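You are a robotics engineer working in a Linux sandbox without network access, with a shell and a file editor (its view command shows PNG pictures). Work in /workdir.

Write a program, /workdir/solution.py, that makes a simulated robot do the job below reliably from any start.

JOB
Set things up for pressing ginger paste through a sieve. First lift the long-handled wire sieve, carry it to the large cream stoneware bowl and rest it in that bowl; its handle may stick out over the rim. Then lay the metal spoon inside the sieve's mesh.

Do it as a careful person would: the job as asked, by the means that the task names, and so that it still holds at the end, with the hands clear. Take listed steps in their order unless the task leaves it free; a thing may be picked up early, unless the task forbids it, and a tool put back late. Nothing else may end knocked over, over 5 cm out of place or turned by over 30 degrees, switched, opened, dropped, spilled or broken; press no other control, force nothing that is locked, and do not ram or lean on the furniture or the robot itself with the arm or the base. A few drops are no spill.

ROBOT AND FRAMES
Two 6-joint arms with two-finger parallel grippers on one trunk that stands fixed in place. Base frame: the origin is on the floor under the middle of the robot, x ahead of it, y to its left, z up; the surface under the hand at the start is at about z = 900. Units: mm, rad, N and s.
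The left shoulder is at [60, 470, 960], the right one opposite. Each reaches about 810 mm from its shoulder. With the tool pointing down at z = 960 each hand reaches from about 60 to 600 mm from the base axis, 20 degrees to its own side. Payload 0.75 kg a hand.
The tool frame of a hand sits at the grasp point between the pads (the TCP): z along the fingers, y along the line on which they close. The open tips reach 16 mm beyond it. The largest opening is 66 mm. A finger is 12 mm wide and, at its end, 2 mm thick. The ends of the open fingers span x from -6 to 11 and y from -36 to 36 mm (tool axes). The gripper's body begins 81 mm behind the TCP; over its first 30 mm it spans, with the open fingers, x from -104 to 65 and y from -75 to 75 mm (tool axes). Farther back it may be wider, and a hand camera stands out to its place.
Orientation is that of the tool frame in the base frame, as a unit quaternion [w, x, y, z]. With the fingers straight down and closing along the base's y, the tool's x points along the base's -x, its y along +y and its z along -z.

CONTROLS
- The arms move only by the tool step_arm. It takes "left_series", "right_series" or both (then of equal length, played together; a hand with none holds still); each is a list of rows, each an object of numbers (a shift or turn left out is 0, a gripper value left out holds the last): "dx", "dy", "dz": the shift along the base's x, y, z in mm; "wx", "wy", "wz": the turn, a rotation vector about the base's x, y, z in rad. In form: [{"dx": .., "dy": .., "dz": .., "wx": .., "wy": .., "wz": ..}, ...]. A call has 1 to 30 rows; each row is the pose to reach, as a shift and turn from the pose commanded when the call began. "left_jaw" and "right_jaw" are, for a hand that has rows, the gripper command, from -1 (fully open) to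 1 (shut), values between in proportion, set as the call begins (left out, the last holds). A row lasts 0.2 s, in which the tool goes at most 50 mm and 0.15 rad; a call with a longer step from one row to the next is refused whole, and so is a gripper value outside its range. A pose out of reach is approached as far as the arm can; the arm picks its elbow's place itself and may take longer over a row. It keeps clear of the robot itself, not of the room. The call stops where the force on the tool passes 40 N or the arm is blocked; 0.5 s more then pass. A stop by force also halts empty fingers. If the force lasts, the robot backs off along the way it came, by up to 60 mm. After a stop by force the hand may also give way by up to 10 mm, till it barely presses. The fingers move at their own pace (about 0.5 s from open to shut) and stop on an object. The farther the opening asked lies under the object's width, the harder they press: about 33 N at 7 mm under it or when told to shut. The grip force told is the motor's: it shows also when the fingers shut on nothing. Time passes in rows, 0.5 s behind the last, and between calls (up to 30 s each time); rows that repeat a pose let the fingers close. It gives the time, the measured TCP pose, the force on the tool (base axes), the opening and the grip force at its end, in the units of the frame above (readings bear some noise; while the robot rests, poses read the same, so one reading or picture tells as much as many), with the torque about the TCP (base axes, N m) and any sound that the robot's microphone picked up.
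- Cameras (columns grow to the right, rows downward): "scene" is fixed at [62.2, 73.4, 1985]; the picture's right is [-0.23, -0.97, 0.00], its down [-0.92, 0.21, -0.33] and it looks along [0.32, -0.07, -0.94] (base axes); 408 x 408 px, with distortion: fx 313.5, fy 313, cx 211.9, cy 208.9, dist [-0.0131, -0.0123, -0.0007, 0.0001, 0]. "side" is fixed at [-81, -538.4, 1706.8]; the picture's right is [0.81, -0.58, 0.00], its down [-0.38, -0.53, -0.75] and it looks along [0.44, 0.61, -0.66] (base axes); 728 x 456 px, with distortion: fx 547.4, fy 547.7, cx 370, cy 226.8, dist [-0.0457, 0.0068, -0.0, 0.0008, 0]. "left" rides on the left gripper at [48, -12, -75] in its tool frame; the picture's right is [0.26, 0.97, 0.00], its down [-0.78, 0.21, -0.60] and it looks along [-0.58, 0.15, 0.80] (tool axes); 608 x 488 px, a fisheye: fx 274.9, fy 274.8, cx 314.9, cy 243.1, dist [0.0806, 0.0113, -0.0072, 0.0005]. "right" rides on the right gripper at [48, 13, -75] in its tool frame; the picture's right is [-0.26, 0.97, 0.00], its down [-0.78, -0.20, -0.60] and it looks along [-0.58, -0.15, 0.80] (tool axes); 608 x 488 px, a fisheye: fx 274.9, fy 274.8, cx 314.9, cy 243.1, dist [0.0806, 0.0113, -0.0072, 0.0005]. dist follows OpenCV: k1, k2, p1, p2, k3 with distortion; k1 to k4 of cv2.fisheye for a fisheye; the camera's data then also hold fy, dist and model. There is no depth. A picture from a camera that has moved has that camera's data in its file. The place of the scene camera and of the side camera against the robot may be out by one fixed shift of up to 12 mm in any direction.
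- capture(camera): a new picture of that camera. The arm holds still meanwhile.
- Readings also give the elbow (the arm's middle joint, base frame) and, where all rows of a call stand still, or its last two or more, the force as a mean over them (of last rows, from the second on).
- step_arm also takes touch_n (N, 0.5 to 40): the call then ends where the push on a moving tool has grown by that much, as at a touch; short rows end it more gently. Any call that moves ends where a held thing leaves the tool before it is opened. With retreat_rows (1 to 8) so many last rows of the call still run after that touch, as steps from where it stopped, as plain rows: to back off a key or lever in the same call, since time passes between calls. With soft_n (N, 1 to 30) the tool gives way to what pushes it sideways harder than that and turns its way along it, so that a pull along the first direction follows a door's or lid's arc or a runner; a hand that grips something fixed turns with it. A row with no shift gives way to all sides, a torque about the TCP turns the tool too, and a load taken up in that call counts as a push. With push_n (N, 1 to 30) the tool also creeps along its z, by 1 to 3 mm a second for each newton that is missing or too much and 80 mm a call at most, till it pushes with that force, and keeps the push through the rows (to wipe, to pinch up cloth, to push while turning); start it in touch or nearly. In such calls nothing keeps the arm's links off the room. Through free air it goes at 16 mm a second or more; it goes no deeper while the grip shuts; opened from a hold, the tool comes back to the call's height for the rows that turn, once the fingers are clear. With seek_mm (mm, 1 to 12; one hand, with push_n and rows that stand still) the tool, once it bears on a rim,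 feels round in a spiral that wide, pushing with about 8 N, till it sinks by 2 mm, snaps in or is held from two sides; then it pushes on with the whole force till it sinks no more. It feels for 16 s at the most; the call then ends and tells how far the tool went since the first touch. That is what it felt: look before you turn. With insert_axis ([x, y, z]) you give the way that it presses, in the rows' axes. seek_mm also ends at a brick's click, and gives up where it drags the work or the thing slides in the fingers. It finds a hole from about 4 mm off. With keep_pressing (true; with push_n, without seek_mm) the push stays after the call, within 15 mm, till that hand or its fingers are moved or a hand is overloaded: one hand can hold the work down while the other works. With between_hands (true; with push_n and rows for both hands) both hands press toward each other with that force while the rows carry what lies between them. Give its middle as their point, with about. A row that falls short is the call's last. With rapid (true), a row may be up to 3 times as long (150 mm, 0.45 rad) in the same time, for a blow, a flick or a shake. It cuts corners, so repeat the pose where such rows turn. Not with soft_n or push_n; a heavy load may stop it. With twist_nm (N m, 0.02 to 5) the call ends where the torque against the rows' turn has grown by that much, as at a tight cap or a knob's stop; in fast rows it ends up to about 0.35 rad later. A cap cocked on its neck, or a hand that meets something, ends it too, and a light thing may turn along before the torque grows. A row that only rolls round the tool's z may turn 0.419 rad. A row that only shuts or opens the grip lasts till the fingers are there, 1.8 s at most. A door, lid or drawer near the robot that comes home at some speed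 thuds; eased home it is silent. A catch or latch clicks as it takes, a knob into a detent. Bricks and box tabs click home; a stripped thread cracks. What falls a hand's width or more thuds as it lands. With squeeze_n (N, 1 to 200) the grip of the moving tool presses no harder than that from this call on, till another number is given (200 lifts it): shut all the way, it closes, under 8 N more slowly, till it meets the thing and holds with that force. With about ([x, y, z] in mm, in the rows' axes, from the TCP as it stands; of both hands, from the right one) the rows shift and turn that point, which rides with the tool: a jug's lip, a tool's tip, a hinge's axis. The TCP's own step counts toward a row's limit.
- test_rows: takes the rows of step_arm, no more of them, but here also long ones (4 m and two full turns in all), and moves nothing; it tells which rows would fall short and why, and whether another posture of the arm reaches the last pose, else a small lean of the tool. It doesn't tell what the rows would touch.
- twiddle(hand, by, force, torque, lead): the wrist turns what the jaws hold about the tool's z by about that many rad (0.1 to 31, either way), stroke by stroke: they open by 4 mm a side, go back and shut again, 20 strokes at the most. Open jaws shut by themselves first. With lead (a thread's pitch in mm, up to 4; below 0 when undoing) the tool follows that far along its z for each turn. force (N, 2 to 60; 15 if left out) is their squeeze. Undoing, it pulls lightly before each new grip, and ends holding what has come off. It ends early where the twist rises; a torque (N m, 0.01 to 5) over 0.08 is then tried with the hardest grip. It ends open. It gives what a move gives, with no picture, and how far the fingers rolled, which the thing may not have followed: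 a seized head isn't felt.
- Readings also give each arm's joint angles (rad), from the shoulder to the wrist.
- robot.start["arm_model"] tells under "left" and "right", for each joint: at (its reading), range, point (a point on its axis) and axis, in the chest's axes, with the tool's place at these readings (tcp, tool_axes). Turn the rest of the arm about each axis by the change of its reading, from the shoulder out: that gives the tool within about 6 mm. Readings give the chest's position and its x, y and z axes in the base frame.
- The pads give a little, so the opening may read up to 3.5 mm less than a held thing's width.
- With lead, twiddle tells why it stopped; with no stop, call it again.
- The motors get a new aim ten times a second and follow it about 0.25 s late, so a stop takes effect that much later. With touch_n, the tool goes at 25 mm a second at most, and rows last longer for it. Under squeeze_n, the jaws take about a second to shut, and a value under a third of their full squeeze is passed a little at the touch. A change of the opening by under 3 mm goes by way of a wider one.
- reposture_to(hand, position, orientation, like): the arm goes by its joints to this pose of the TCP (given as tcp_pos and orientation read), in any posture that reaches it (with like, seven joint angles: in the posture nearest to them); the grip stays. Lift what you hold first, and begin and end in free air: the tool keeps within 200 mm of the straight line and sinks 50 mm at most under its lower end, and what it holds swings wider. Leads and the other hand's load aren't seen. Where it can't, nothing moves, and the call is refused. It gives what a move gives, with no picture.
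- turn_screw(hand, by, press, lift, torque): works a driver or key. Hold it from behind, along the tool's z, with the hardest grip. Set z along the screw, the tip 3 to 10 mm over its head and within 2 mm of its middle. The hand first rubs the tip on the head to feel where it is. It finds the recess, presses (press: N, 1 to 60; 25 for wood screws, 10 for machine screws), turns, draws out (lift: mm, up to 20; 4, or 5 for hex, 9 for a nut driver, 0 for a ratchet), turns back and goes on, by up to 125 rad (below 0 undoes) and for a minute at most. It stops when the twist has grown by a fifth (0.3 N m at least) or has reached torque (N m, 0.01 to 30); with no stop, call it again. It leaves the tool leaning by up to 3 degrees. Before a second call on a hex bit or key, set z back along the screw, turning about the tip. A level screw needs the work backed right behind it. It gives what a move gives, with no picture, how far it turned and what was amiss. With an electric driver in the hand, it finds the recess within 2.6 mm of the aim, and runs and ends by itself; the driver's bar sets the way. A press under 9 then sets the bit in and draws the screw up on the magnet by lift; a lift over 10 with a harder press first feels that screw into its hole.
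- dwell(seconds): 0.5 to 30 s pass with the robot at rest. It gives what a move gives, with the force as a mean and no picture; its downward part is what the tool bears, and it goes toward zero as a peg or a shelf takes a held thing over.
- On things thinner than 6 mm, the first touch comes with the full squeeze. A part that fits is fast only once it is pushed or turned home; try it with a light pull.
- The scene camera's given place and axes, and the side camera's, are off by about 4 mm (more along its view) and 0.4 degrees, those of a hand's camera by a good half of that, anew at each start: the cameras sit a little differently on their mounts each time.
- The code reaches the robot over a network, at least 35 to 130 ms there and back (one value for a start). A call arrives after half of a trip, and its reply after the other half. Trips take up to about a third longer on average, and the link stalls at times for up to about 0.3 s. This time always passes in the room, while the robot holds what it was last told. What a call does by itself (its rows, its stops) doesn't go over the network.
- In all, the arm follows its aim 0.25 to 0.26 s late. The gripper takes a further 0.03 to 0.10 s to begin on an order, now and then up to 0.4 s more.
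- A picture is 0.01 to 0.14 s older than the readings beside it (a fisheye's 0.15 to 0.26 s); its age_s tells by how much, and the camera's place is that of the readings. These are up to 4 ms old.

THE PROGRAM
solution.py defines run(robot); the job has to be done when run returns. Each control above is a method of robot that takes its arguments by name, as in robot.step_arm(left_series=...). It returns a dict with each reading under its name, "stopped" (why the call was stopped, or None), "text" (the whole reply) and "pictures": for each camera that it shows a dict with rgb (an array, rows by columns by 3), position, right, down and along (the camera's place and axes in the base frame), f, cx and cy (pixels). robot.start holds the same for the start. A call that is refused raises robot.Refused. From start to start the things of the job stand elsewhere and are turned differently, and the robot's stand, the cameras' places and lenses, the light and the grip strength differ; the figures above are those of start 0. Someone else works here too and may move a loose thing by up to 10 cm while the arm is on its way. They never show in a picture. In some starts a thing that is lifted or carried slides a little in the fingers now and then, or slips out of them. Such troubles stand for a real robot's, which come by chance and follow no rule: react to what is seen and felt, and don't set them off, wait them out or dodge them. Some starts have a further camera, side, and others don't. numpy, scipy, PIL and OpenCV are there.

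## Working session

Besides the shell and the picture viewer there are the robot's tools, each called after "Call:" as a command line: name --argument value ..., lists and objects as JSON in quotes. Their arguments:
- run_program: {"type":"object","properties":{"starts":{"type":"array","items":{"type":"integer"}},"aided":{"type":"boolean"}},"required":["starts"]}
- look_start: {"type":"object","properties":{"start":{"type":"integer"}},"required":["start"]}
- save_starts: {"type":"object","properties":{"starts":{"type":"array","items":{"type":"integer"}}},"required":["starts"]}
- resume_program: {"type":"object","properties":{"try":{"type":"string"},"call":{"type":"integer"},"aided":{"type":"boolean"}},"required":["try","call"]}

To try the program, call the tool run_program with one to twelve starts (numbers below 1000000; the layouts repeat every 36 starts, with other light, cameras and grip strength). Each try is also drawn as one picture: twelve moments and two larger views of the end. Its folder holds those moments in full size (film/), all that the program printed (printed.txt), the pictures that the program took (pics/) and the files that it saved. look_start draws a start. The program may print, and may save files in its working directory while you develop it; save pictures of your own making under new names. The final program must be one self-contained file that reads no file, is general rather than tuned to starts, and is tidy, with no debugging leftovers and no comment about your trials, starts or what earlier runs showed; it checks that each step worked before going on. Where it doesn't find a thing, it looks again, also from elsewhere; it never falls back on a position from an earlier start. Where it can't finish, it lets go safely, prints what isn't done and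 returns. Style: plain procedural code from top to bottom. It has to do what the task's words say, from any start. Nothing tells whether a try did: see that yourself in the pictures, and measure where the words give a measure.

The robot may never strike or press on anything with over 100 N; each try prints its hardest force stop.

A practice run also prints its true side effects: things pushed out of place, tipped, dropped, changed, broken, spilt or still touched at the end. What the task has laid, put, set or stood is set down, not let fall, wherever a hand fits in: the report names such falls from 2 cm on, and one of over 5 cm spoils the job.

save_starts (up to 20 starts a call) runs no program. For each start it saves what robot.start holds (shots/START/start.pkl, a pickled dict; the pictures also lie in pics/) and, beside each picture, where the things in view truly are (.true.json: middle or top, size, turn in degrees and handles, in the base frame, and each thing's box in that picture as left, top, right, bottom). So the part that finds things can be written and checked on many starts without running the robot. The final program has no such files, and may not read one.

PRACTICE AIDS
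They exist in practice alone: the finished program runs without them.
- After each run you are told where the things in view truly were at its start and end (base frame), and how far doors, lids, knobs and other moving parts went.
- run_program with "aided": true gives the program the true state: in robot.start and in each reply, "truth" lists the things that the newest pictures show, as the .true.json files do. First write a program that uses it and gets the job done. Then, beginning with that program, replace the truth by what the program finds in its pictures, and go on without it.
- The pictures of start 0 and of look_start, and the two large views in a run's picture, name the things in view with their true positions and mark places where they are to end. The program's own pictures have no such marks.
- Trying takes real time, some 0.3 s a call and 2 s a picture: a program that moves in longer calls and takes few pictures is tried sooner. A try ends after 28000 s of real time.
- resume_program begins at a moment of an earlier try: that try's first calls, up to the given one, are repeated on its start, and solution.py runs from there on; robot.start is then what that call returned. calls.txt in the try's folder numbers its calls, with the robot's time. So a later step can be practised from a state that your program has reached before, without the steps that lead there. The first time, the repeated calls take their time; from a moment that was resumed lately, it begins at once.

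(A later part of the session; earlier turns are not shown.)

Call:
run_program --starts '[2025,2033,2037,2016,2045]' --aided true

```text
start 2025: the program ran to its end; ended at 177 s after 96 calls; force stops 0; side effects: sieve was dropped, not set down; sieve was let fall 12 cm into its place; picture: runs/058_start2025/film.png
truly, at the start (base frame, mm): sieve middle [350.0, -280.0, 946.0], turned -90.0 degrees; stoneware mixing bowl middle [400.0, 20.0, 962.0], turned -90.0 degrees; spoon middle [588.0, -164.0, 909.0], turned 179.0 degrees; yellow citrus reamer middle [524.0, -387.0, 1030.0], turned -90.0 degrees; juicer cup middle [516.0, -386.0, 961.0], turned -90.0 degrees; batter tub lid middle [423.0, -585.0, 1105.0], turned -90.0 degrees; hand soap pump middle [675.0, -236.0, 1091.0], slid to -0.0 (shut 0.0, open 12.0); gold jar lid middle [644.0, -303.0, 1022.0], turned -70.0 degrees; batter tub middle [423.0, -585.0, 1003.0], turned -90.0 degrees
truly, at the end (base frame, mm): sieve middle [333.0, -26.0, 989.0], turned -146.0 degrees; stoneware mixing bowl middle [400.0, 20.0, 962.0], turned -90.0 degrees; spoon middle [423.0, 86.0, 980.0], turned -109.0 degrees; batter tub lid middle [423.0, -585.0, 1105.0], turned -90.0 degrees; batter tub middle [423.0, -585.0, 1003.0], turned -90.0 degrees; yellow citrus reamer middle [524.0, -387.0, 1030.0], turned -90.0 degrees; juicer cup middle [516.0, -386.0, 961.0], turned -90.0 degrees; spare tub lid middle [577.0, -759.0, 1107.0], turned -90.0 degrees
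truly, parts that move: hand soap pump slides from 0 (shut) to 12 (open) mm: -0 at the start, -0 to -0 on the way, -0 at the end; front lid clip turns from 0 (shut) to 110 (open) degrees: 0 at the start, 0 to 0 on the way, 0 at the end; left lid clip turns from 0 (shut) to 110 (open) degrees: 0 at the start, 0 to 0 on the way, 0 at the end
Done: the sieve rests in the bowl and the spoon lies in its mesh.

start 2033: the program ran to its end; ended at 163 s after 92 calls; force stops 0; side effects: sieve was dropped, not set down; sieve was let fall 14 cm into its place; picture: runs/058_start2033/film.png
truly, at the start (base frame, mm): sieve middle [350.0, -280.0, 946.0], turned -90.0 degrees; stoneware mixing bowl middle [400.0, 20.0, 962.0], turned -90.0 degrees; spoon middle [571.0, -145.0, 909.0], turned -95.0 degrees; batter tub lid middle [423.0, -585.0, 1105.0], turned -90.0 degrees; yellow citrus reamer middle [524.0, -387.0, 1030.0], turned -90.0 degrees; juicer cup middle [516.0, -387.0, 961.0], turned -90.0 degrees; batter tub middle [423.0, -585.0, 1003.0], turned -90.0 degrees; gold jar lid middle [644.0, -303.0, 1022.0], turned -70.0 degrees; hand soap pump middle [675.0, -236.0, 1091.0], slid to -0.0 (shut 0.0, open 12.0)
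truly, at the end (base frame, mm): sieve middle [334.0, -25.0, 988.0], turned -143.0 degrees; stoneware mixing bowl middle [400.0, 20.0, 962.0], turned -90.0 degrees; spoon middle [379.0, 54.0, 969.0], turned -75.0 degrees; batter tub lid middle [423.0, -585.0, 1105.0], turned -90.0 degrees; batter tub middle [423.0, -585.0, 1003.0], turned -90.0 degrees; yellow citrus reamer middle [524.0, -387.0, 1030.0], turned -90.0 degrees; juicer cup middle [516.0, -387.0, 961.0], turned -90.0 degrees; spare tub lid middle [577.0, -759.0, 1107.0], turned -90.0 degrees
truly, parts that move: hand soap pump slides from 0 (shut) to 12 (open) mm: -0 at the start, -0 to -0 on the way, -0 at the end; left lid clip turns from 0 (shut) to 110 (open) degrees: 0 at the start, 0 to 0 on the way, 0 at the end; front lid clip turns from 0 (shut) to 110 (open) degrees: 0 at the start, 0 to 0 on the way, 0 at the end
Done: the sieve rests in the bowl and the spoon lies in its mesh.

start 2037: the program ran to its end; ended at 415 s after 233 calls; force stops 0; side effects: none; picture: runs/058_start2037/film.png
truly, at the start (base frame, mm): sieve middle [350.0, -280.0, 946.0], turned -90.0 degrees; stoneware mixing bowl middle [400.0, 20.0, 962.0], turned -90.0 degrees; spoon middle [577.0, -157.0, 909.0], turned 173.0 degrees; yellow citrus reamer middle [524.0, -387.0, 1030.0], turned -90.0 degrees; batter tub lid middle [423.0, -585.0, 1105.0], turned -90.0 degrees; juicer cup middle [516.0, -386.0, 961.0], turned -90.0 degrees; batter tub middle [423.0, -585.0, 1003.0], turned -90.0 degrees; gold jar lid middle [644.0, -303.0, 1022.0], turned -70.0 degrees; hand soap pump middle [675.0, -236.0, 1091.0], slid to -0.0 (shut 0.0, open 12.0); ginger paste jar middle [644.0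, -303.0, 962.0], turned -70.0 degrees
truly, at the end (base frame, mm): sieve middle [319.0, 6.0, 989.0], turned -169.0 degrees; stoneware mixing bowl middle [397.0, 18.0, 962.0], turned -86.0 degrees; spoon middle [415.0, 55.0, 971.0], turned -111.0 degrees; batter tub lid middle [423.0, -585.0, 1105.0], turned -90.0 degrees; batter tub middle [423.0, -585.0, 1003.0], turned -90.0 degrees; yellow citrus reamer middle [524.0, -387.0, 1030.0], turned -90.0 degrees; juicer cup middle [516.0, -386.0, 961.0], turned -90.0 degrees; spare tub lid middle [577.0, -759.0, 1107.0], turned -90.0 degrees
truly, parts that move: hand soap pump slides from 0 (shut) to 12 (open) mm: -0 at the start, -0 to -0 on the way, -0 at the end; left lid clip turns from 0 (shut) to 110 (open) degrees: 0 at the start, 0 to 0 on the way, 0 at the end; front lid clip turns from 0 (shut) to 110 (open) degrees: 0 at the start, 0 to 0 on the way, 0 at the end
Done: the sieve rests in the bowl and the spoon lies in its mesh.

start 2016: the program ran to its end; ended at 363 s after 197 calls; force stops 0; side effects: none; picture: runs/058_start2016/film.png
truly, at the start (base frame, mm): sieve middle [339.0, -202.0, 946.0], turned -87.0 degrees; stoneware mixing bowl middle [357.0, 147.0, 962.0], turned -174.0 degrees; spoon middle [587.0, -62.0, 909.0], turned 19.0 degrees; batter tub lid middle [423.0, -535.0, 1105.0], turned -90.0 degrees; batter tub middle [423.0, -535.0, 1003.0], turned -90.0 degrees; yellow citrus reamer middle [524.0, -337.0, 1030.0], turned -90.0 degrees; juicer cup middle [516.0, -336.0, 961.0], turned -90.0 degrees; spare tub lid middle [577.0, -709.0, 1107.0], turned -90.0 degrees; spare tub middle [577.0, -712.0, 1004.0], turned -90.0 degrees; steel milk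 jug middle [619.0, -386.0, 947.0], turned -150.0 degrees; gold jar lid middle [644.0, -253.0, 1022.0], turned -70.0 degrees
truly, at the end (base frame, mm): sieve middle [293.0, 83.0, 991.0], turned -133.0 degrees; stoneware mixing bowl middle [357.0, 146.0, 962.0], turned -170.0 degrees; spoon middle [316.0, 106.0, 985.0], turned 30.0 degrees; batter tub lid middle [423.0, -535.0, 1105.0], turned -90.0 degrees; batter tub middle [423.0, -535.0, 1003.0], turned -90.0 degrees; yellow citrus reamer middle [524.0, -337.0, 1030.0], turned -90.0 degrees; spare tub lid middle [577.0, -709.0, 1107.0], turned -90.0 degrees; juicer cup middle [516.0, -336.0, 961.0], turned -90.0 degrees
truly, parts that move: hand soap pump slides from 0 (shut) to 12 (open) mm: -0 at the start, -0 to -0 on the way, -0 at the end; front lid clip turns from 0 (shut) to 110 (open) degrees: 0 at the start, 0 to 0 on the way, 0 at the end; left lid clip turns from 0 (shut) to 110 (open) degrees: 0 at the start, 0 to 0 on the way, 0 at the end
Done: the sieve rests in the bowl and the spoon lies in its mesh.

start 2045: the program ran to its end; ended at 721 s after 328 calls; force stops 0; side effects: sieve was dragged, not carried; picture: runs/058_start2045/film.png
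truly, at the start (base frame, mm): sieve middle [400.0, -180.0, 946.0], turned -90.0 degrees; stoneware mixing bowl middle [399.0, 145.0, 962.0], turned 176.0 degrees; spoon middle [580.0, -80.0, 909.0], turned 0.0 degrees; batter tub lid middle [473.0, -485.0, 1105.0], turned -90.0 degrees; batter tub middle [473.0, -485.0, 1003.0], turned -90.0 degrees; yellow citrus reamer middle [574.0, -287.0, 1030.0], turned -90.0 degrees; spare tub lid middle [627.0, -659.0, 1107.0], turned -90.0 degrees; juicer cup middle [566.0, -286.0, 961.0], turned -90.0 degrees; spare tub middle [627.0, -662.0, 1004.0], turned -90.0 degrees
truly, at the end (base frame, mm): sieve middle [411.0, -239.0, 946.0], turned -90.0 degrees; stoneware mixing bowl middle [399.0, 145.0, 962.0], turned 176.0 degrees; spoon middle [580.0, -80.0, 909.0], turned 0.0 degrees; batter tub lid middle [473.0, -485.0, 1105.0], turned -90.0 degrees; batter tub middle [473.0, -485.0, 1003.0], turned -90.0 degrees; spare tub lid middle [627.0, -659.0, 1107.0], turned -90.0 degrees; yellow citrus reamer middle [574.0, -287.0, 1030.0], turned -90.0 degrees; juicer cup middle [566.0, -286.0, 961.0], turned -90.0 degrees
truly, parts that move: hand soap pump slides from 0 (shut) to 12 (open) mm: -0 at the start, -0 to -0 on the way, -0 at the end; front lid clip turns from 0 (shut) to 110 (open) degrees: 0 at the start, 0 to 0 on the way, 0 at the end
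Not done: sieve and spoon are not in place; it did not work out in twenty goes
```

```bash
cd /workdir; cat src/debug.py | head -80; ./lg.sh 058_start2045 | head -120
```

```text
np.set_printoptions(suppress=True, precision=0, linewidth=200)
import io, time as _time
TR = {}
CAMS = ('scene', 'side')
BOTH = False
DROP = "sieve"
LOG = []
def log(*a):
    b = io.StringIO(); print(*a, file=b); LOG.append(' '.join(b.getvalue().split()).replace('[ ', '[').replace('. ', ' ').replace('.]', ']'))
    open('log.txt', 'w').write('\n'.join(LOG) + '\n')
def truth(n):
    k = {'bowl': 'stoneware mixing bowl'}.get(n, n); t = TR.get(k)
    if t is None: return np.zeros(6) * np.nan
    if n == 'bowl': return np.r_[t['centre'][:2], 1025, 0, 0, 0]
    m = np.array(t['centre']); v = np.array(t['handles'][0]) - m
    if n == 'sieve':
        from scipy.optimize import least_squares
        def res(a):
            R = turns(np.r_[0, 0, 0, a]); tilt = np.degrees(np.arccos(R.apply([0, 0, 1])[2]))
            return np.r_[R.apply([108, 0, 15]) - v, tilt - t['tilt'], wrap(a[0] - t['yaw']), 0.02 * a[2]]
        a = min((least_squares(res, [t['yaw'], 1, r0]) for r0 in (-10, 10)), key=lambda s: s.cost).x
        return chain(chain(np.r_[m + v, a], [0, 0, 0, 0, -6.3, 0]), [-172, 0, 0, 0, 0, 0])
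    return np.r_[m - [0, 0, 9], t['yaw'], np.degrees(np.arctan2(-v[2], np.hypot(v[0], v[1]))) - 2, t['tilt']]
def hook(name, after):
    f = globals()[name]
    def g(*a, **k):
        r = f(*a, **k); after(r, *a, **k); return r
    globals()[name] = g
def state(job, h):
    r = job['reading']; return 't%.0f %s %s w%.1f g%.0f F%s' % (r['t'], h[0], hand_pose(job, h), r[h + '_grip_width'], r[h + '_grasp_force'], np.array(r[h + '_force']))
def on_play(r, job, h, poses, **k):
    if not r: log('  STOP', state(job, h), 'goal', poses[-1], str(job['reading']['stopped'])[16:75])
    for l in job['reading']['text'].split('\n'):
        if 'sound' in l or 'heard' in l: log('  SOUND', l)
hook('play', on_play)
def on_settle(r, job, h, goal, *a, **k):
    e = hand_pose(job, h) - goal
    if np.linalg.norm(e[:3]) > 5: log('  short', wrap(e), 'of', goal)
hook('settle', on_settle)
hook('touch_down', lambda r, job, h, goal, *a: log('  touch', r, state(job, h), 'dz %.0f' % (hand_pose(job, h) - goal)[2]))
hook('sink', lambda r, job, h, z: job.get('via') is not None and abs(job['via'][4]) + abs(job['via'][5]) > 8 and log('  sunk', r, state(job, h)))
hook('bear_down', lambda r, job, h, **k: k.get(h + '_jaw') == 1 and log('  shut', state(job, h)))
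hook('lookout', lambda r, h, g, m, t, l=None: log('  lookout', r, 'room %.0f' % headroom(h, r[None], t, None)[0]))
_travel = travel
def travel(job, h, goal, tree, load=None):
    r = route(h, hand_pose(job, h), goal, tree, load)
    if r[1] < 8: log('  route room %.0f top %.0f' % (r[1], r[0][0][2]))
    return _travel(job, h, goal, tree, load)
hook('plan_move', lambda r, job, n: flush() or log('PLAN', n, 'cost %.1f' % r[0], r[1], r[2], 'via', r[3]))
hook('plan_rest', lambda r, job, n, h, g: log(' rest cost %.1f' % r[0], r[1], 'hand', chain(r[1], g)))
LAST = {}
def on_near(r, *a):
    if LAST.get('view') is not a[0] or r[1] > LAST['near'][1]: LAST.update(near=r, view=a[0], model=a[1])
hook('find_near', on_near)
def on_sight(r, job, h, n, *a, **k):
    p, s = LAST['near']
    if n == 'sieve' and r is not None and not in_bowl(job): p = np.r_[r[:4], p[4:]]
    log('  sight', n, '%.2f' % s, p, 'err', wrap(p - truth(n)), 'pic', LAST['pic'])
    np.savez('fit%d.npz' % LAST['pic'], pose=p, model=LAST['model'], cam=h, truth=truth(n), name=n, guess=job[n], bowl=job['bowl'], width=job['reading'][h + '_grip_width'], hand=hand_pose(job, h))
hook('sight', on_sight)
for _n, _k in (('find_bowl', 'bowl'), ('find_sieve', 'sieve'), ('find_sieve_in_bowl', 'sieve'), ('find_spoon', 'spoon')):
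    hook(_n, lambda r, *a, n=_n, k=_k: LAST.setdefault('s', []).append('%s %.2f %s' % (n[5:], r[1], wrap(r[0] - truth(k))[[0, 1, 3, 4]] if r[1] > .2 else '')))
hook('find_spoon_in_sieve', lambda r, *a: log('  in mesh %.2f' % r[1], 'sieve %.2f' % LAST['near'][1], 'pic', LAST['pic']))
hook('find_clutter', lambda r, v, n, *a: LAST.setdefault('s', []).append('%s %.1f%s' % (n[:3], r[1], r[0][:2])))
def flush(*a, **k):
    if LAST.get('s'): log('SURVEY', ' | '.join(LAST.pop('s')))
hook('survey', flush)
hook('follow_bowl', lambda r, job, n: log('  follow', r, ' | '.join(LAST.pop('s', [])), 'held', wrap(chain(invert(truth(n)), hand_pose(job, LAST['h']))), 'pic', LAST['pic']))
hook('inspect_goal', lambda r, job, h, n, g: (LAST.update(h=h), log('  marks', ' | '.join(LAST.pop('s', [])))))
hook('seek', lambda r, job, f, v, least: least < 0.3 and flush())
def peek(job, h, what):
    job['robot'].capture(camera=h); log('  ' + what, 'in hand', wrap(chain(invert(truth('sieve')), hand_pose(job, h))), 'sieve', truth('sieve')[2:], state(job, h))
hook('set_jaws', lambda r, job, h, w, **k: w == 0 and 'squeeze' not in k and job['reading'][h + '_grip_width'] > 1 and peek(job, h, 'sq%d' % k.get('squeeze', 200)))
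hook('set_jaws', lambda r, job, h, w, **k: k.get('squeeze') == 12 and log('  light', state(job, h)))
hook('drag_spoon', lambda r, job, h, g: (job['robot'].capture(camera=h), log('  dragged', state(job, h), 'spoon', truth('spoon'))))
hook('let_go', lambda r, job, h, n: log('  let go', state(job, h)))
hook('lay_in', lambda r, job, h, n, g: log('  lay_in', r, state(job, h)))
hook('pick_up', lambda r, job, h, n, *a: log('  pick_up', r, state(job, h)))
== runs/058_start2045
SURVEY spoon 0.31 [-6 -1 -3 -0]
PLAN sieve cost 2.5 right [116 0 -7 180 19 0] via None
rest cost 4.9 [377 134 998 -140 22 0] hand [297 67 1028 40 21 0]
  see bowl 0.65 err [-4 -2 -1 -2 1 1] pic 13
  see sieve 0.42 err [5 2 0 -2 -1 -2] pic 16
  see sieve 0.26 err [3 -0 0 -1 -0 0] pic 22
SURVEY spoon 0.31 [-5 -1 -2 -0]
PLAN sieve cost 3.9 right [116 0 -7 180 22 0] via None
rest cost 4.9 [378 134 998 -140 22 0] hand [298 67 1028 40 21 0]
  see bowl 0.67 err [-3 -1 -2 -2 2 1] pic 33
  see sieve 0.44 err [5 -1 -5 0 -3 -2] pic 36
SURVEY spoon 0.22 [-21 90 -97 -0]
PLAN sieve cost 5.5 right [116 0 -7 180 28 0] via None
rest cost 4.9 [377 134 998 -140 22 0] hand [297 67 1028 40 21 0]
  see bowl 0.64 err [-3 -1 0 -2 3 1] pic 48
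  see sieve 0.45 err [7 -2 -4 -1 -2 -2] pic 51
SURVEY spoon 0.31 [-4 -1 -3 -0]
PLAN sieve cost 7.3 right [116 0 -7 180 25 0] via None
rest cost 4.9 [377 134 998 -140 22 0] hand [297 67 1028 40 21 0]
  see bowl 0.64 err [-4 -1 2 1 2 1] pic 63
  see sieve 0.44 err [4 0 -4 -1 -1 -1] pic 66
SURVEY spoon 0.20 [129 91 163 -0]
PLAN sieve cost 8.9 right [116 0 -7 180 28 0] via None
rest cost 4.9 [378 134 998 -140 22 0] hand [298 67 1028 40 21 0]
  see bowl 0.66 err [-3 -1 -2 -2 2 1] pic 77
  see sieve 0.47 err [4 -1 -4 0 -2 -1] pic 80
SURVEY spoon 0.31 [-4 -1 -3 -0]
PLAN sieve cost 10.1 right [116 0 -7 180 25 0] via None
rest cost 4.9 [378 134 998 -140 22 0] hand [298 67 1028 40 21 0]
short [2 3 -11 -0 -1 -0] of [299 68 1123 40 36 -0]
  see bowl 0.61 err [-4 -1 -1 1 3 0] pic 93
  see sieve 0.45 err [6 -0 -5 1 -3 -1] pic 98
SURVEY spoon 0.31 [-5 -1 -2 -0]
PLAN sieve cost 11.7 right [116 0 -7 180 13 0] via None
rest cost 4.9 [377 134 998 -140 22 0] hand [297 67 1028 40 21 0]
  see bowl 0.65 err [-4 -1 -0 -2 3 1] pic 109
  see sieve 0.40 err [5 -2 -2 -2 0 -2] pic 112
SURVEY spoon 0.31 [-4 -1 -3 -0]
PLAN sieve cost 12.9 right [116 0 -7 180 19 0] via None
rest cost 4.9 [378 134 998 -140 22 0] hand [298 67 1028 40 21 0]
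  see bowl 0.65 err [-3 1 -1 -1 3 1] pic 124
  see sieve 0.30 err [3 -2 0 -38 3 -2] pic 127
  see sieve 0.33 err [24 10 -10 0 -2 1] pic 132
SURVEY spoon 0.32 [-4 -1 -2 -0]
PLAN sieve cost 15.1 right [116 0 -7 180 10 0] via None
rest cost 4.9 [378 134 998 -140 22 0] hand [298 67 1028 40 21 0]
  see bowl 0.66 err [-3 0 -2 -1 2 0] pic 144
  see sieve 0.29 err [5 -2 0 -17 0 -3] pic 147
  see sieve 0.41 err [9 8 0 -1 -2 3] pic 152
SURVEY spoon 0.23 [-21 90 -96 -0]
PLAN sieve cost 16.1 right [116 0 -7 180 19 0] via None
rest cost 4.9 [377 134 998 -140 22 0] hand [297 67 1028 40 21 0]
  see bowl 0.65 err [-3 -2 -1 -1 1 0] pic 164
  see sieve 0.30 err [2 -1 0 -36 2 -2] pic 168
  see sieve 0.34 err [7 1 -2 -2 0 0] pic 172
SURVEY spoon 0.23 [-21 90 -96 -0]
PLAN sieve cost 18.2 right [116 0 -7 180 10 0] via None
rest cost 4.9 [378 134 998 -140 22 0] hand [298 67 1028 40 21 0]
  see bowl 0.65 err [-2 -1 -2 -2 3 2] pic 184
  see sieve 0.29 err [5 -0 0 -25 1 -1] pic 187
  see sieve 0.37 err [9 1 -3 -2 -0 -0] pic 192
SURVEY spoon 0.32 [-4 -1 -3 -0]
PLAN sieve cost 19.9 right [116 0 -7 180 19 0] via None
rest cost 4.9 [377 134 998 -140 22 0] hand [297 67 1028 40 21 0]
  see bowl 0.66 err [-3 -2 -1 -2 2 2] pic 203
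  see sieve 0.44 err [7 -0 -5 -1 -2 -2] pic 206
SURVEY spoon 0.22 [-21 90 -96 -0]
PLAN sieve cost 21.1 right [116 0 -7 180 4 0] via None
rest cost 4.9 [377 134 998 -140 22 0] hand [297 67 1028 40 21 0]
  see bowl 0.64 err [-4 -1 -2 -2 2 1] pic 217
  see sieve 0.40 err [5 -1 -2 -2 -1 -1] pic 220
SURVEY spoon 0.23 [-20 90 -95 -0]
PLAN sieve cost 23.2 right [116 0 -7 180 31 0] via None
rest cost 4.9 [377 134 998 -140 22 0] hand [297 67 1028 40 21 0]
  see bowl 0.66 err [-3 -0 -1 -2 3 1] pic 232
  see sieve 0.45 err [4 -1 -4 1 -2 -1] pic 235
SURVEY spoon 0.22 [-22 90 -96 -0]
PLAN sieve cost 24.7 right [116 0 -7 180 -5 0] via None
rest cost 4.9 [377 134 998 -140 22 0] hand [298 67 1028 40 21 0]
  see bowl 0.63 err [-4 -1 -0 -2 2 1] pic 246
  see sieve 0.43 err [5 -2 1 -2 1 -1] pic 249
SURVEY spoon 0.22 [-21 91 -95 -0]
PLAN sieve cost 25.6 right [116 0 -7 180 13 0] via None
rest cost 4.9 [378 134 998 -140 22 0] hand [298 67 1028 40 21 0]
  see bowl 0.66 err [-3 -1 -1 -2 2 2] pic 260
  see sieve 0.30 err [7 1 0 -28 -2 -3] pic 263
  see sieve 0.37 err [12 6 -7 0 -2 0] pic 269
SURVEY spoon 0.31 [-4 -1 -3 -0]
PLAN sieve cost 26.9 right [116 0 -7 180 10 0] via None
rest cost 4.9 [378 134 998 -140 22 0] hand [298 67 1028 40 21 0]
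  see bowl 0.65 err [-3 -1 -2 -1 1 1] pic 280
  see sieve 0.29 err [3 -1 0 -22 -1 -2] pic 283
  see sieve 0.36 err [10 6 -6 -1 -2 1] pic 287
SURVEY spoon 0.30 [-4 -1 -3 -0]
PLAN sieve cost 29.4 right [116 0 -7 180 31 0] via None
rest cost 4.9 [378 134 998 -140 22 0] hand [298 67 1028 40 21 0]
  see bowl 0.67 err [-3 -1 -2 -1 1 1] pic 299
  see sieve 0.45 err [5 1 -6 0 -2 -1] pic 302
SURVEY spoon 0.31 [-4 -1 -3 -0]
PLAN sieve cost 31.0 right [116 0 -7 180 31 0] via None
rest cost 4.9 [378 134 998 -140 22 0] hand [298 67 1028 40 21 0]
  see bowl 0.65 err [-3 -1 -2 -2 2 1] pic 314
  see sieve 0.45 err [7 -1 -4 -1 -2 -2] pic 317
SURVEY spoon 0.31 [-4 -1 -3 -0]
PLAN sieve cost 33.6 right [-63 -53 -14 135 14 -19] via [391 -153 980 -106 -6 0]
  see sieve 0.42 err [-1 -3 5 -1 -1 1] pic 326
END sieve [411 -176 980 -90 -6 -0] spoon [580 -80 900 0 0 0] bowl [399 145]
```

```bash
cd /workdir; wc -l src/*; cat src/4_act.py
```

```text
   74 src/0_head.py
  146 src/1_vision.py
  171 src/1b_find.py
  325 src/2_plan.py
  103 src/3_move.py
  376 src/4_act.py
  111 src/debug.py
   41 src/probe1.py
   43 src/probe2.py
    8 src/probe3.py
   27 src/probe_lib.py
 1425 total


# Looking

def picture(job, name):
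    view = dict(job["robot"].capture(camera=name)["pictures"][name], weight=1.0)
    mask = np.pad(np.ones(np.subtract(view["rgb"].shape[:2], 2), np.uint8), 1)
    if name in HANDS:
        mask &= past_fingers(view, hand_pose(job, name), opening(job, name))
    return dict(view, field=feature_field(view["rgb"], mask))


def room_views(job):
    return [picture(job, name) for name in job["robot"].start["pictures"] if name not in HANDS]


def seek(job, finder, views, least):
    """The pose that the finder gives; where the views don't show the thing, the hands look from elsewhere."""
    pose, score = finder(views)
    for y, pitch in ((250, 20), (100, 35)):
        for hand, side in zip(HANDS, (-1, 1)):
            if score < least:
                glide(job, hand, np.array([350, side * y, 1200, -40 * side, pitch, 0.0]))
                pose, score = finder([picture(job, hand)])
                park(job, hand)
    return pose if score >= least else None


def beside(views, job, *names):
    """The views with the named things blanked out."""
    outlines = {"bowl": [np.r_[ring(136), ring(80, z=-125)]],
                "sieve": [np.r_[ring(94), ring(50, z=-70)], grid([-112, 244], [-18, 18], [0])]}
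    for name in names:
        for outline in outlines[name]:
            views = without(views, placed(job[name], outline))
    return views


def survey(job):
    """Park the hands and find bowl, sieve and clutter; gives the room's views with these blanked, or None."""
    for hand in HANDS:
        park(job, hand)
    fixed = room_views(job)
    job["bowl"] = seek(job, find_bowl, fixed, 0.55)
    if job["bowl"] is None:
        return None
    inside = find_sieve_in_bowl(fixed, job["bowl"])
    job["sieve"] = seek(job, lambda views: max(inside, find_sieve(beside(views, job, "bowl")), key=lambda fit: fit[1]),
                        fixed, 0.32)
    if job["sieve"] is None:
        return None
    if job["ground"] is None:
        job["ground"] = np.array([job["bowl"], *chain(job["sieve"], grid([-60, 150], *[[0]] * 5))])[:, :2]
    marks = np.r_[shifted(BOWL_RIM, job["bowl"]), shifted(SIEVE_WIRE, job["sieve"])]
    views = beside(fixed + [aligned(picture(job, hand), marks) for hand in HANDS], job, "bowl", "sieve")
    job["clutter"] = np.zeros((0, 3))
    for name in CLUTTER:
        pose, score = find_clutter(views, name, job["ground"][:3])
        if score > 0.3:
            solid = placed(pose, CLUTTER[name][2])
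            job["clutter"], views = np.r_[job["clutter"], solid], without(views, solid)
    return views[:len(fixed)]


def sight(job, hand, name, swing, anchor=(0, 0)):
    """Where the hand's camera sees the thing, near where it is thought to be; None if it isn't there.

    The pose fits best at the anchor, a point of the thing; its yaw may differ by swing degrees from what was thought.
    """
    view, pose = picture(job, hand), job[name]
    lying = name == "sieve" and not in_bowl(job)
    if name == "bowl":
        guesses = [(bowl_outline(view["position"] - pose[:3]), pose, 6)]
    elif name == "spoon":
        ways = [chain(pose, [0, 0, 0, turn, 0, 0]) for turn in ((0, 180) if swing else (0,))]
        guesses = [(spoon_outline(placed(invert(way), view["position"][None])[0]), way, 2) for way in ways]
    elif lying:
        guesses = [(SIEVE, on_counter(name, *pose[[0, 1, 3]]) + tip, 5) for tip in (0, TIPPED)]
    else:
        guesses = [(SIEVE, pose, 6)]
    seen, score = max((find_near(view, *guess, swing) for guess in guesses), key=lambda fit: fit[1])
    turned = swing and abs(wrap(seen[3] - pose[3])) > 20
    job["glimpse"] = seen if turned and name == "spoon" and score > 0.33 else None
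    if turned or score < 0.2:
        return None
    if lying:
        tipped = seen[4] + pose[4] < -30
        pose = on_counter(name, 0, 0, seen[3]) + TIPPED * tipped + [0, 0, 0, 0, 0, np.clip(seen[5], -5, 5)]
    elif name == "sieve":
        pose = np.r_[pose[:3], seen[3], pose[4:]]
    at = [*anchor, 0, 0, 0, 0]
    return pose + (chain(seen, at) - chain(pose, at)) * [1, 1, 0, 0, 0, 0]


def locate_spoon(job, views):
    """The spoon on the counter, turned the way that a hand has just seen it.

    A weak likeness doesn't count where a hand has twice looked for it in vain.
    """
    def finder(views):
        pose, score = find_spoon(views, job["ground"][:3])
        vain = [place for place in job["mirages"] if (apart(job["mirages"], place) < 30).sum() > 1]
        if score > 0.33 or not vain:
            return pose, score
        for place in vain:
            views = without(views, placed(place, ring(100, 30)))
        return find_spoon(views, job["ground"][:3])
    spoon = seek(job, finder, views, 0.2)
    if spoon is not None and job["glimpse"] is not None and apart(spoon, job["glimpse"]) < 50:
        spoon[3] = job["glimpse"][3]
    job["glimpse"] = None
    return spoon


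def spoon_in_mesh(job):
    """Look into the sieve from above, and if the spoon doesn't show, from another side."""
    tree = surroundings(job, "sieve")
    for hand, pose in overlooks(job, tree):
        travel(job, hand, pose, tree)
        view = picture(job, hand)
        park(job, hand)
        sieve, score = find_near(view, SIEVE, job["sieve"], 6, 16)
        if score > 0.2 and find_spoon_in_sieve(view, sieve)[1] > 0.3:
            return True
    return False


def in_bowl(job):
    return apart(job["sieve"], job["bowl"]) < 45


def shift_all(job, name, seen):
    """Bring the places from the room's cameras into line with where a hand sees one of the things."""
    shift = (seen - job[name]) * [1, 1, 0, 0, 0, 0]
    for key in ("bowl", "sieve", "spoon", "via"):
        if job[key] is not None:
            job[key] = job[key] + shift
    job["clutter"], job[name] = job["clutter"] + shift[:3], seen


def bowl_marks(job):
    return [find_bowl([view]) for view in room_views(job)]


def follow_bowl(job, name):
    """Shift the goal of the named thing as far as the room's cameras have seen the bowl move; True if it has."""
    marks = bowl_marks(job)
    score, old, new = max(((min(a[1], b[1]), a[0], b[0]) for a, b in zip(job["marks"], marks)), key=lambda mark: mark[0])
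    if score < 0.45 or apart(old, new) < 16:
        return False
    job["marks"] = marks
    for key in ("bowl", "sieve") if name == "spoon" else ("bowl",):
        job[key] = job[key] + (new - old) * [1, 1, 0, 0, 0, 0]
    return True


# Handling

def holds(job, hand):
    """A spoon gripped on its edge is too thin to show in the opening, but empty fingers don't reach their full force."""
    width, force = opening(job, hand), job["reading"][hand + "_grasp_force"]
    job["full force"] = max(job["full force"], force)
    return width < 42 and (width > 0.8 or force > 0.85 * job["full force"])


def inspect_goal(job, hand, name, grip):
    """Look at where the thing is to go with the hand still empty; gives the pose seen, or None."""
    target, tree = TARGET[name], surroundings(job, "sieve")
    goal = chain(plan_rest(job, name, hand, carried(name, grip))[1], carried(name, grip))
    if not travel(job, hand, lookout(hand, goal, job[target], tree), tree):
        return None
    job["marks"] = bowl_marks(job)
    seen = sight(job, hand, target, 16 if target == "sieve" else 0)
    if seen is None or apart(seen, job[target]) > 45:
        return None
    shift_all(job, target, seen)
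    return seen


def approach(job, hand, name, grip):
    """Bring the hand close to the thing, correcting its place on the way; False if it isn't found there."""
    tree = surroundings(job, "sieve")
    middle = chain(job[name], [50 if name == "sieve" else 20, 0, 0, 0, 0, 0])
    marks = placed(job[name], SPOON_SOLID[[1, 4, 7]]) if name == "spoon" else None
    if not travel(job, hand, lookout(hand, chain(job[name], grip), middle, tree, marks), tree):
        return False
    seen = sight(job, hand, name, 12 if name == "sieve" else 32, grip[:2])
    if seen is None or apart(seen, job[name]) > 45:
        job["mirages"] += [job[name]] if name == "spoon" else []
        return False
    shift_all(job, name, seen)
    set_jaws(job, hand, 54 if name == "sieve" else 4 if dragging(name, grip) else 42, rows=2)
    for _ in range(2):
        tree = obstacles(job, name)
        if not travel(job, hand, threshold(hand, chain(job[name], grip), tree), tree):
            return False
        if dragging(name, grip):  # from so low down, the camera can't judge the range
            break
        seen = sight(job, hand, name, 12 if by_handle(name, grip) else 0, grip[:2])
        change = np.inf if seen is None else apart(chain(seen, grip), chain(job[name], grip))
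        if change > 32:
            return False
        shift_all(job, name, seen)
        if change < 10:
            break
    return True


def hanging(pose):
    """How far the hand must rise from this pose for the sieve to lean on it, with the mesh still on the counter."""
    return COUNTER + 75 + 117 * np.sin(np.radians(LEANING - pose[4])) - pose[2]


def grip_handle(job, hand, grip):
    """Raise the handle in a light grip, so that it turns till its end bears on the hand, and only then grip hard.

    A handle that lies too shallow slips out; with one too deep, the fingertips meet the bowl before the sieve does.
    """
    goal = chain(job["sieve"], grip)
    rise = hanging(goal) + 6
    for narrowest, widest in ((21.1, 23), (20.7, 23.1), (16, 23.5)):
        if not settle(job, hand, goal, 10):
            break
        set_jaws(job, hand, 0, squeeze=12)
        goal = np.r_[hand_pose(job, hand)[:3], goal[3:]]
        deeper = np.clip(6 * (opening(job, hand) - 22.1), -7, 8) if opening(job, hand) > 16 else 8
        if narrowest < opening(job, hand) < widest:
            settle(job, hand, raised(goal, rise), 10)
            set_jaws(job, hand, 0)
            if 16 < opening(job, hand) < 24:
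                return True
            set_jaws(job, hand, 0, squeeze=5)
            settle(job, hand, goal, 8)
        set_jaws(job, hand, 54)
        goal = chain(goal, [0, 0, -deeper, 0, 0, 0])
    return False


def grip_spoon(job, hand, grip):
    """Shut the fingers in two stages, with their tips kept on the counter."""
    return (touch_down(job, hand, chain(job["spoon"], grip), 12)
            and bear_down(job, hand, **{hand + "_jaw": 1 - 16 / 33})
            and bear_down(job, hand, **{hand + "_jaw": 1}))


def drag_spoon(job, hand, grip):
    """Stretch the arm right out, set the fingertips on the far side of the spoon's head and draw it closer."""
    start, end = chain(job["spoon"], grip), chain(job["via"], grip)
    head, tips = chain(job["spoon"], HEAD), chain(start, [0, 0, -16, 0, 0, 0])
    outward = np.r_[start[:2] - SHOULDER[hand][:2], 0, 0, 0, 0] / apart(start, SHOULDER[hand])
    farthest = start + ((head - tips) @ outward + 32) * outward
    farthest[:3] -= overreach(hand, farthest[None], FULL_STRETCH)[0]
    if settle(job, hand, raised(start, 20), 12):
        shares = np.minimum(np.arange(1, 8) / 5, 1)[:, None]
        play(job, hand, hand_pose(job, hand) + shares * (farthest - start))
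        if sink(job, hand, start[2] - 15):
            way = np.r_[(end - start)[:3], wrap((end - start)[3:])]
            play(job, hand, hand_pose(job, hand) + np.linspace(0, way, 21)[1:], push_n=4, insert_axis=[0, 0, -1])
    lift(job, hand, 45)


def pick_up(job, hand, name, grip):
    """Shut the hand on the thing and lift it a little; True if it is held."""
    if name == "spoon":
        shut = grip_spoon(job, hand, grip)
    elif by_handle(name, grip):
        shut = grip_handle(job, hand, grip)
    else:
        shut = settle(job, hand, chain(job["sieve"], grip), 10) and set_jaws(job, hand, 0) and opening(job, hand) < 12
    if not (shut and holds(job, hand)):
        return False
    lift(job, hand, 35)
    return holds(job, hand)


def carry(job, hand, name, grip, goal):
    return travel(job, hand, goal, obstacles(job, name), load_of(name, grip)) and holds(job, hand)


def let_go(job, hand, name):
    """Ease the grip so that the thing settles, then open and draw the hand off."""
    set_jaws(job, hand, 0, squeeze=2)
    set_jaws(job, hand, 46 if name == "sieve" else min(opening(job, hand) + 22, 66))
    lift(job, hand, 70)


def set_aside(job, hand, name, grip, place):
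    """Set the held thing down on the counter."""
    goal = set_down_pose(name, grip, place)
    height = hanging(goal) if by_handle(name, grip) else 0
    for _ in range(2):
        if holds(job, hand) and not carry(job, hand, name, grip, raised(goal, height + 28)):
            lift(job, hand, 30)
        else:
            break
    if holds(job, hand) and by_handle(name, grip):
        settle(job, hand, raised(goal, height - 12), 10)
        set_jaws(job, hand, 0, squeeze=5)
        settle(job, hand, goal, 8)
    elif holds(job, hand):
        touch_down(job, hand, goal, 14)
    let_go(job, hand, name)


def lay_in(job, hand, name, grip):
    """Carry the held thing over its goal and lower it in; False if it didn't get there."""
    for _ in range(4):
        felt = carried(name, grip, opening(job, hand))
        cost, rest = plan_rest(job, name, hand, felt)
        goal = chain(rest, felt)
        if cost > 150 or not carry(job, hand, name, grip, raised(goal, 135 if name == "sieve" else 75)):
            return False
        slid = abs(carried(name, grip, opening(job, hand))[2] - felt[2]) > 3
        if follow_bowl(job, name) or slid:
            continue
        if name == "spoon":
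            return touch_down(job, hand, goal, 40, -6)
        return (settle(job, hand, raised(goal, 20), 12) and set_jaws(job, hand, 0, squeeze=9)
                and touch_down(job, hand, goal, 20))
    return False


def move(job, name):
    """One go at the thing: to its goal, or to a place where it can be gripped better."""
    cost, hand, grip, job["via"] = plan_move(job, name)
    if cost > 100:
        return
    aim = inspect_goal(job, hand, name, grip) if job["via"] is None else job[TARGET[name]]
    if aim is None or not approach(job, hand, name, grip):
        job["setbacks"][hand, name] += 1
        return
    if dragging(name, grip):
        drag_spoon(job, hand, grip)
        return
    home, held = job[name], pick_up(job, hand, name, grip)
    if held and job["via"] is not None:
        set_aside(job, hand, name, grip, job["via"])
        job["setbacks"].clear()
        return
    if held:
        job["carried"] = name
        shift_all(job, TARGET[name], aim)
    if held and lay_in(job, hand, name, grip):
        let_go(job, hand, name)
    else:
        job["setbacks"][hand, name] += 1
        set_aside(job, hand, name, grip, home)


def run(robot):
    job = {"robot": robot, "reading": robot.start, "ground": None, "via": None, "carried": None,
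           "full force": 0.0, "mirages": [], "glimpse": None, "setbacks": Counter()}
    trouble = "it did not work out in twenty goes"
    for _ in range(20):
        views = survey(job)
        if views is None:
            trouble = "the bowl or the sieve is nowhere to be seen"
            break
        if in_bowl(job):
            if job["carried"] == "spoon" and spoon_in_mesh(job):
                print("Done: the sieve rests in the bowl and the spoon lies in its mesh.")
                return
            job["spoon"] = locate_spoon(job, views)
            if job["spoon"] is None:
                trouble = "the spoon is nowhere to be seen"
                break
        else:
            pose, score = find_spoon(views, job["ground"][:3])
            job["spoon"] = pose if score > 0.2 else None
        if job["spoon"] is not None:
            job["ground"] = np.r_[job["ground"], job["spoon"][None, :2]][:4]
        move(job, "spoon" if in_bowl(job) else "sieve")
    for hand in HANDS:
        park(job, hand)
    placed_sieve = views is not None and in_bowl(job)
    print("Not done:", "the spoon is not in the sieve;" if placed_sieve else "sieve and spoon are not in place;", trouble)
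```

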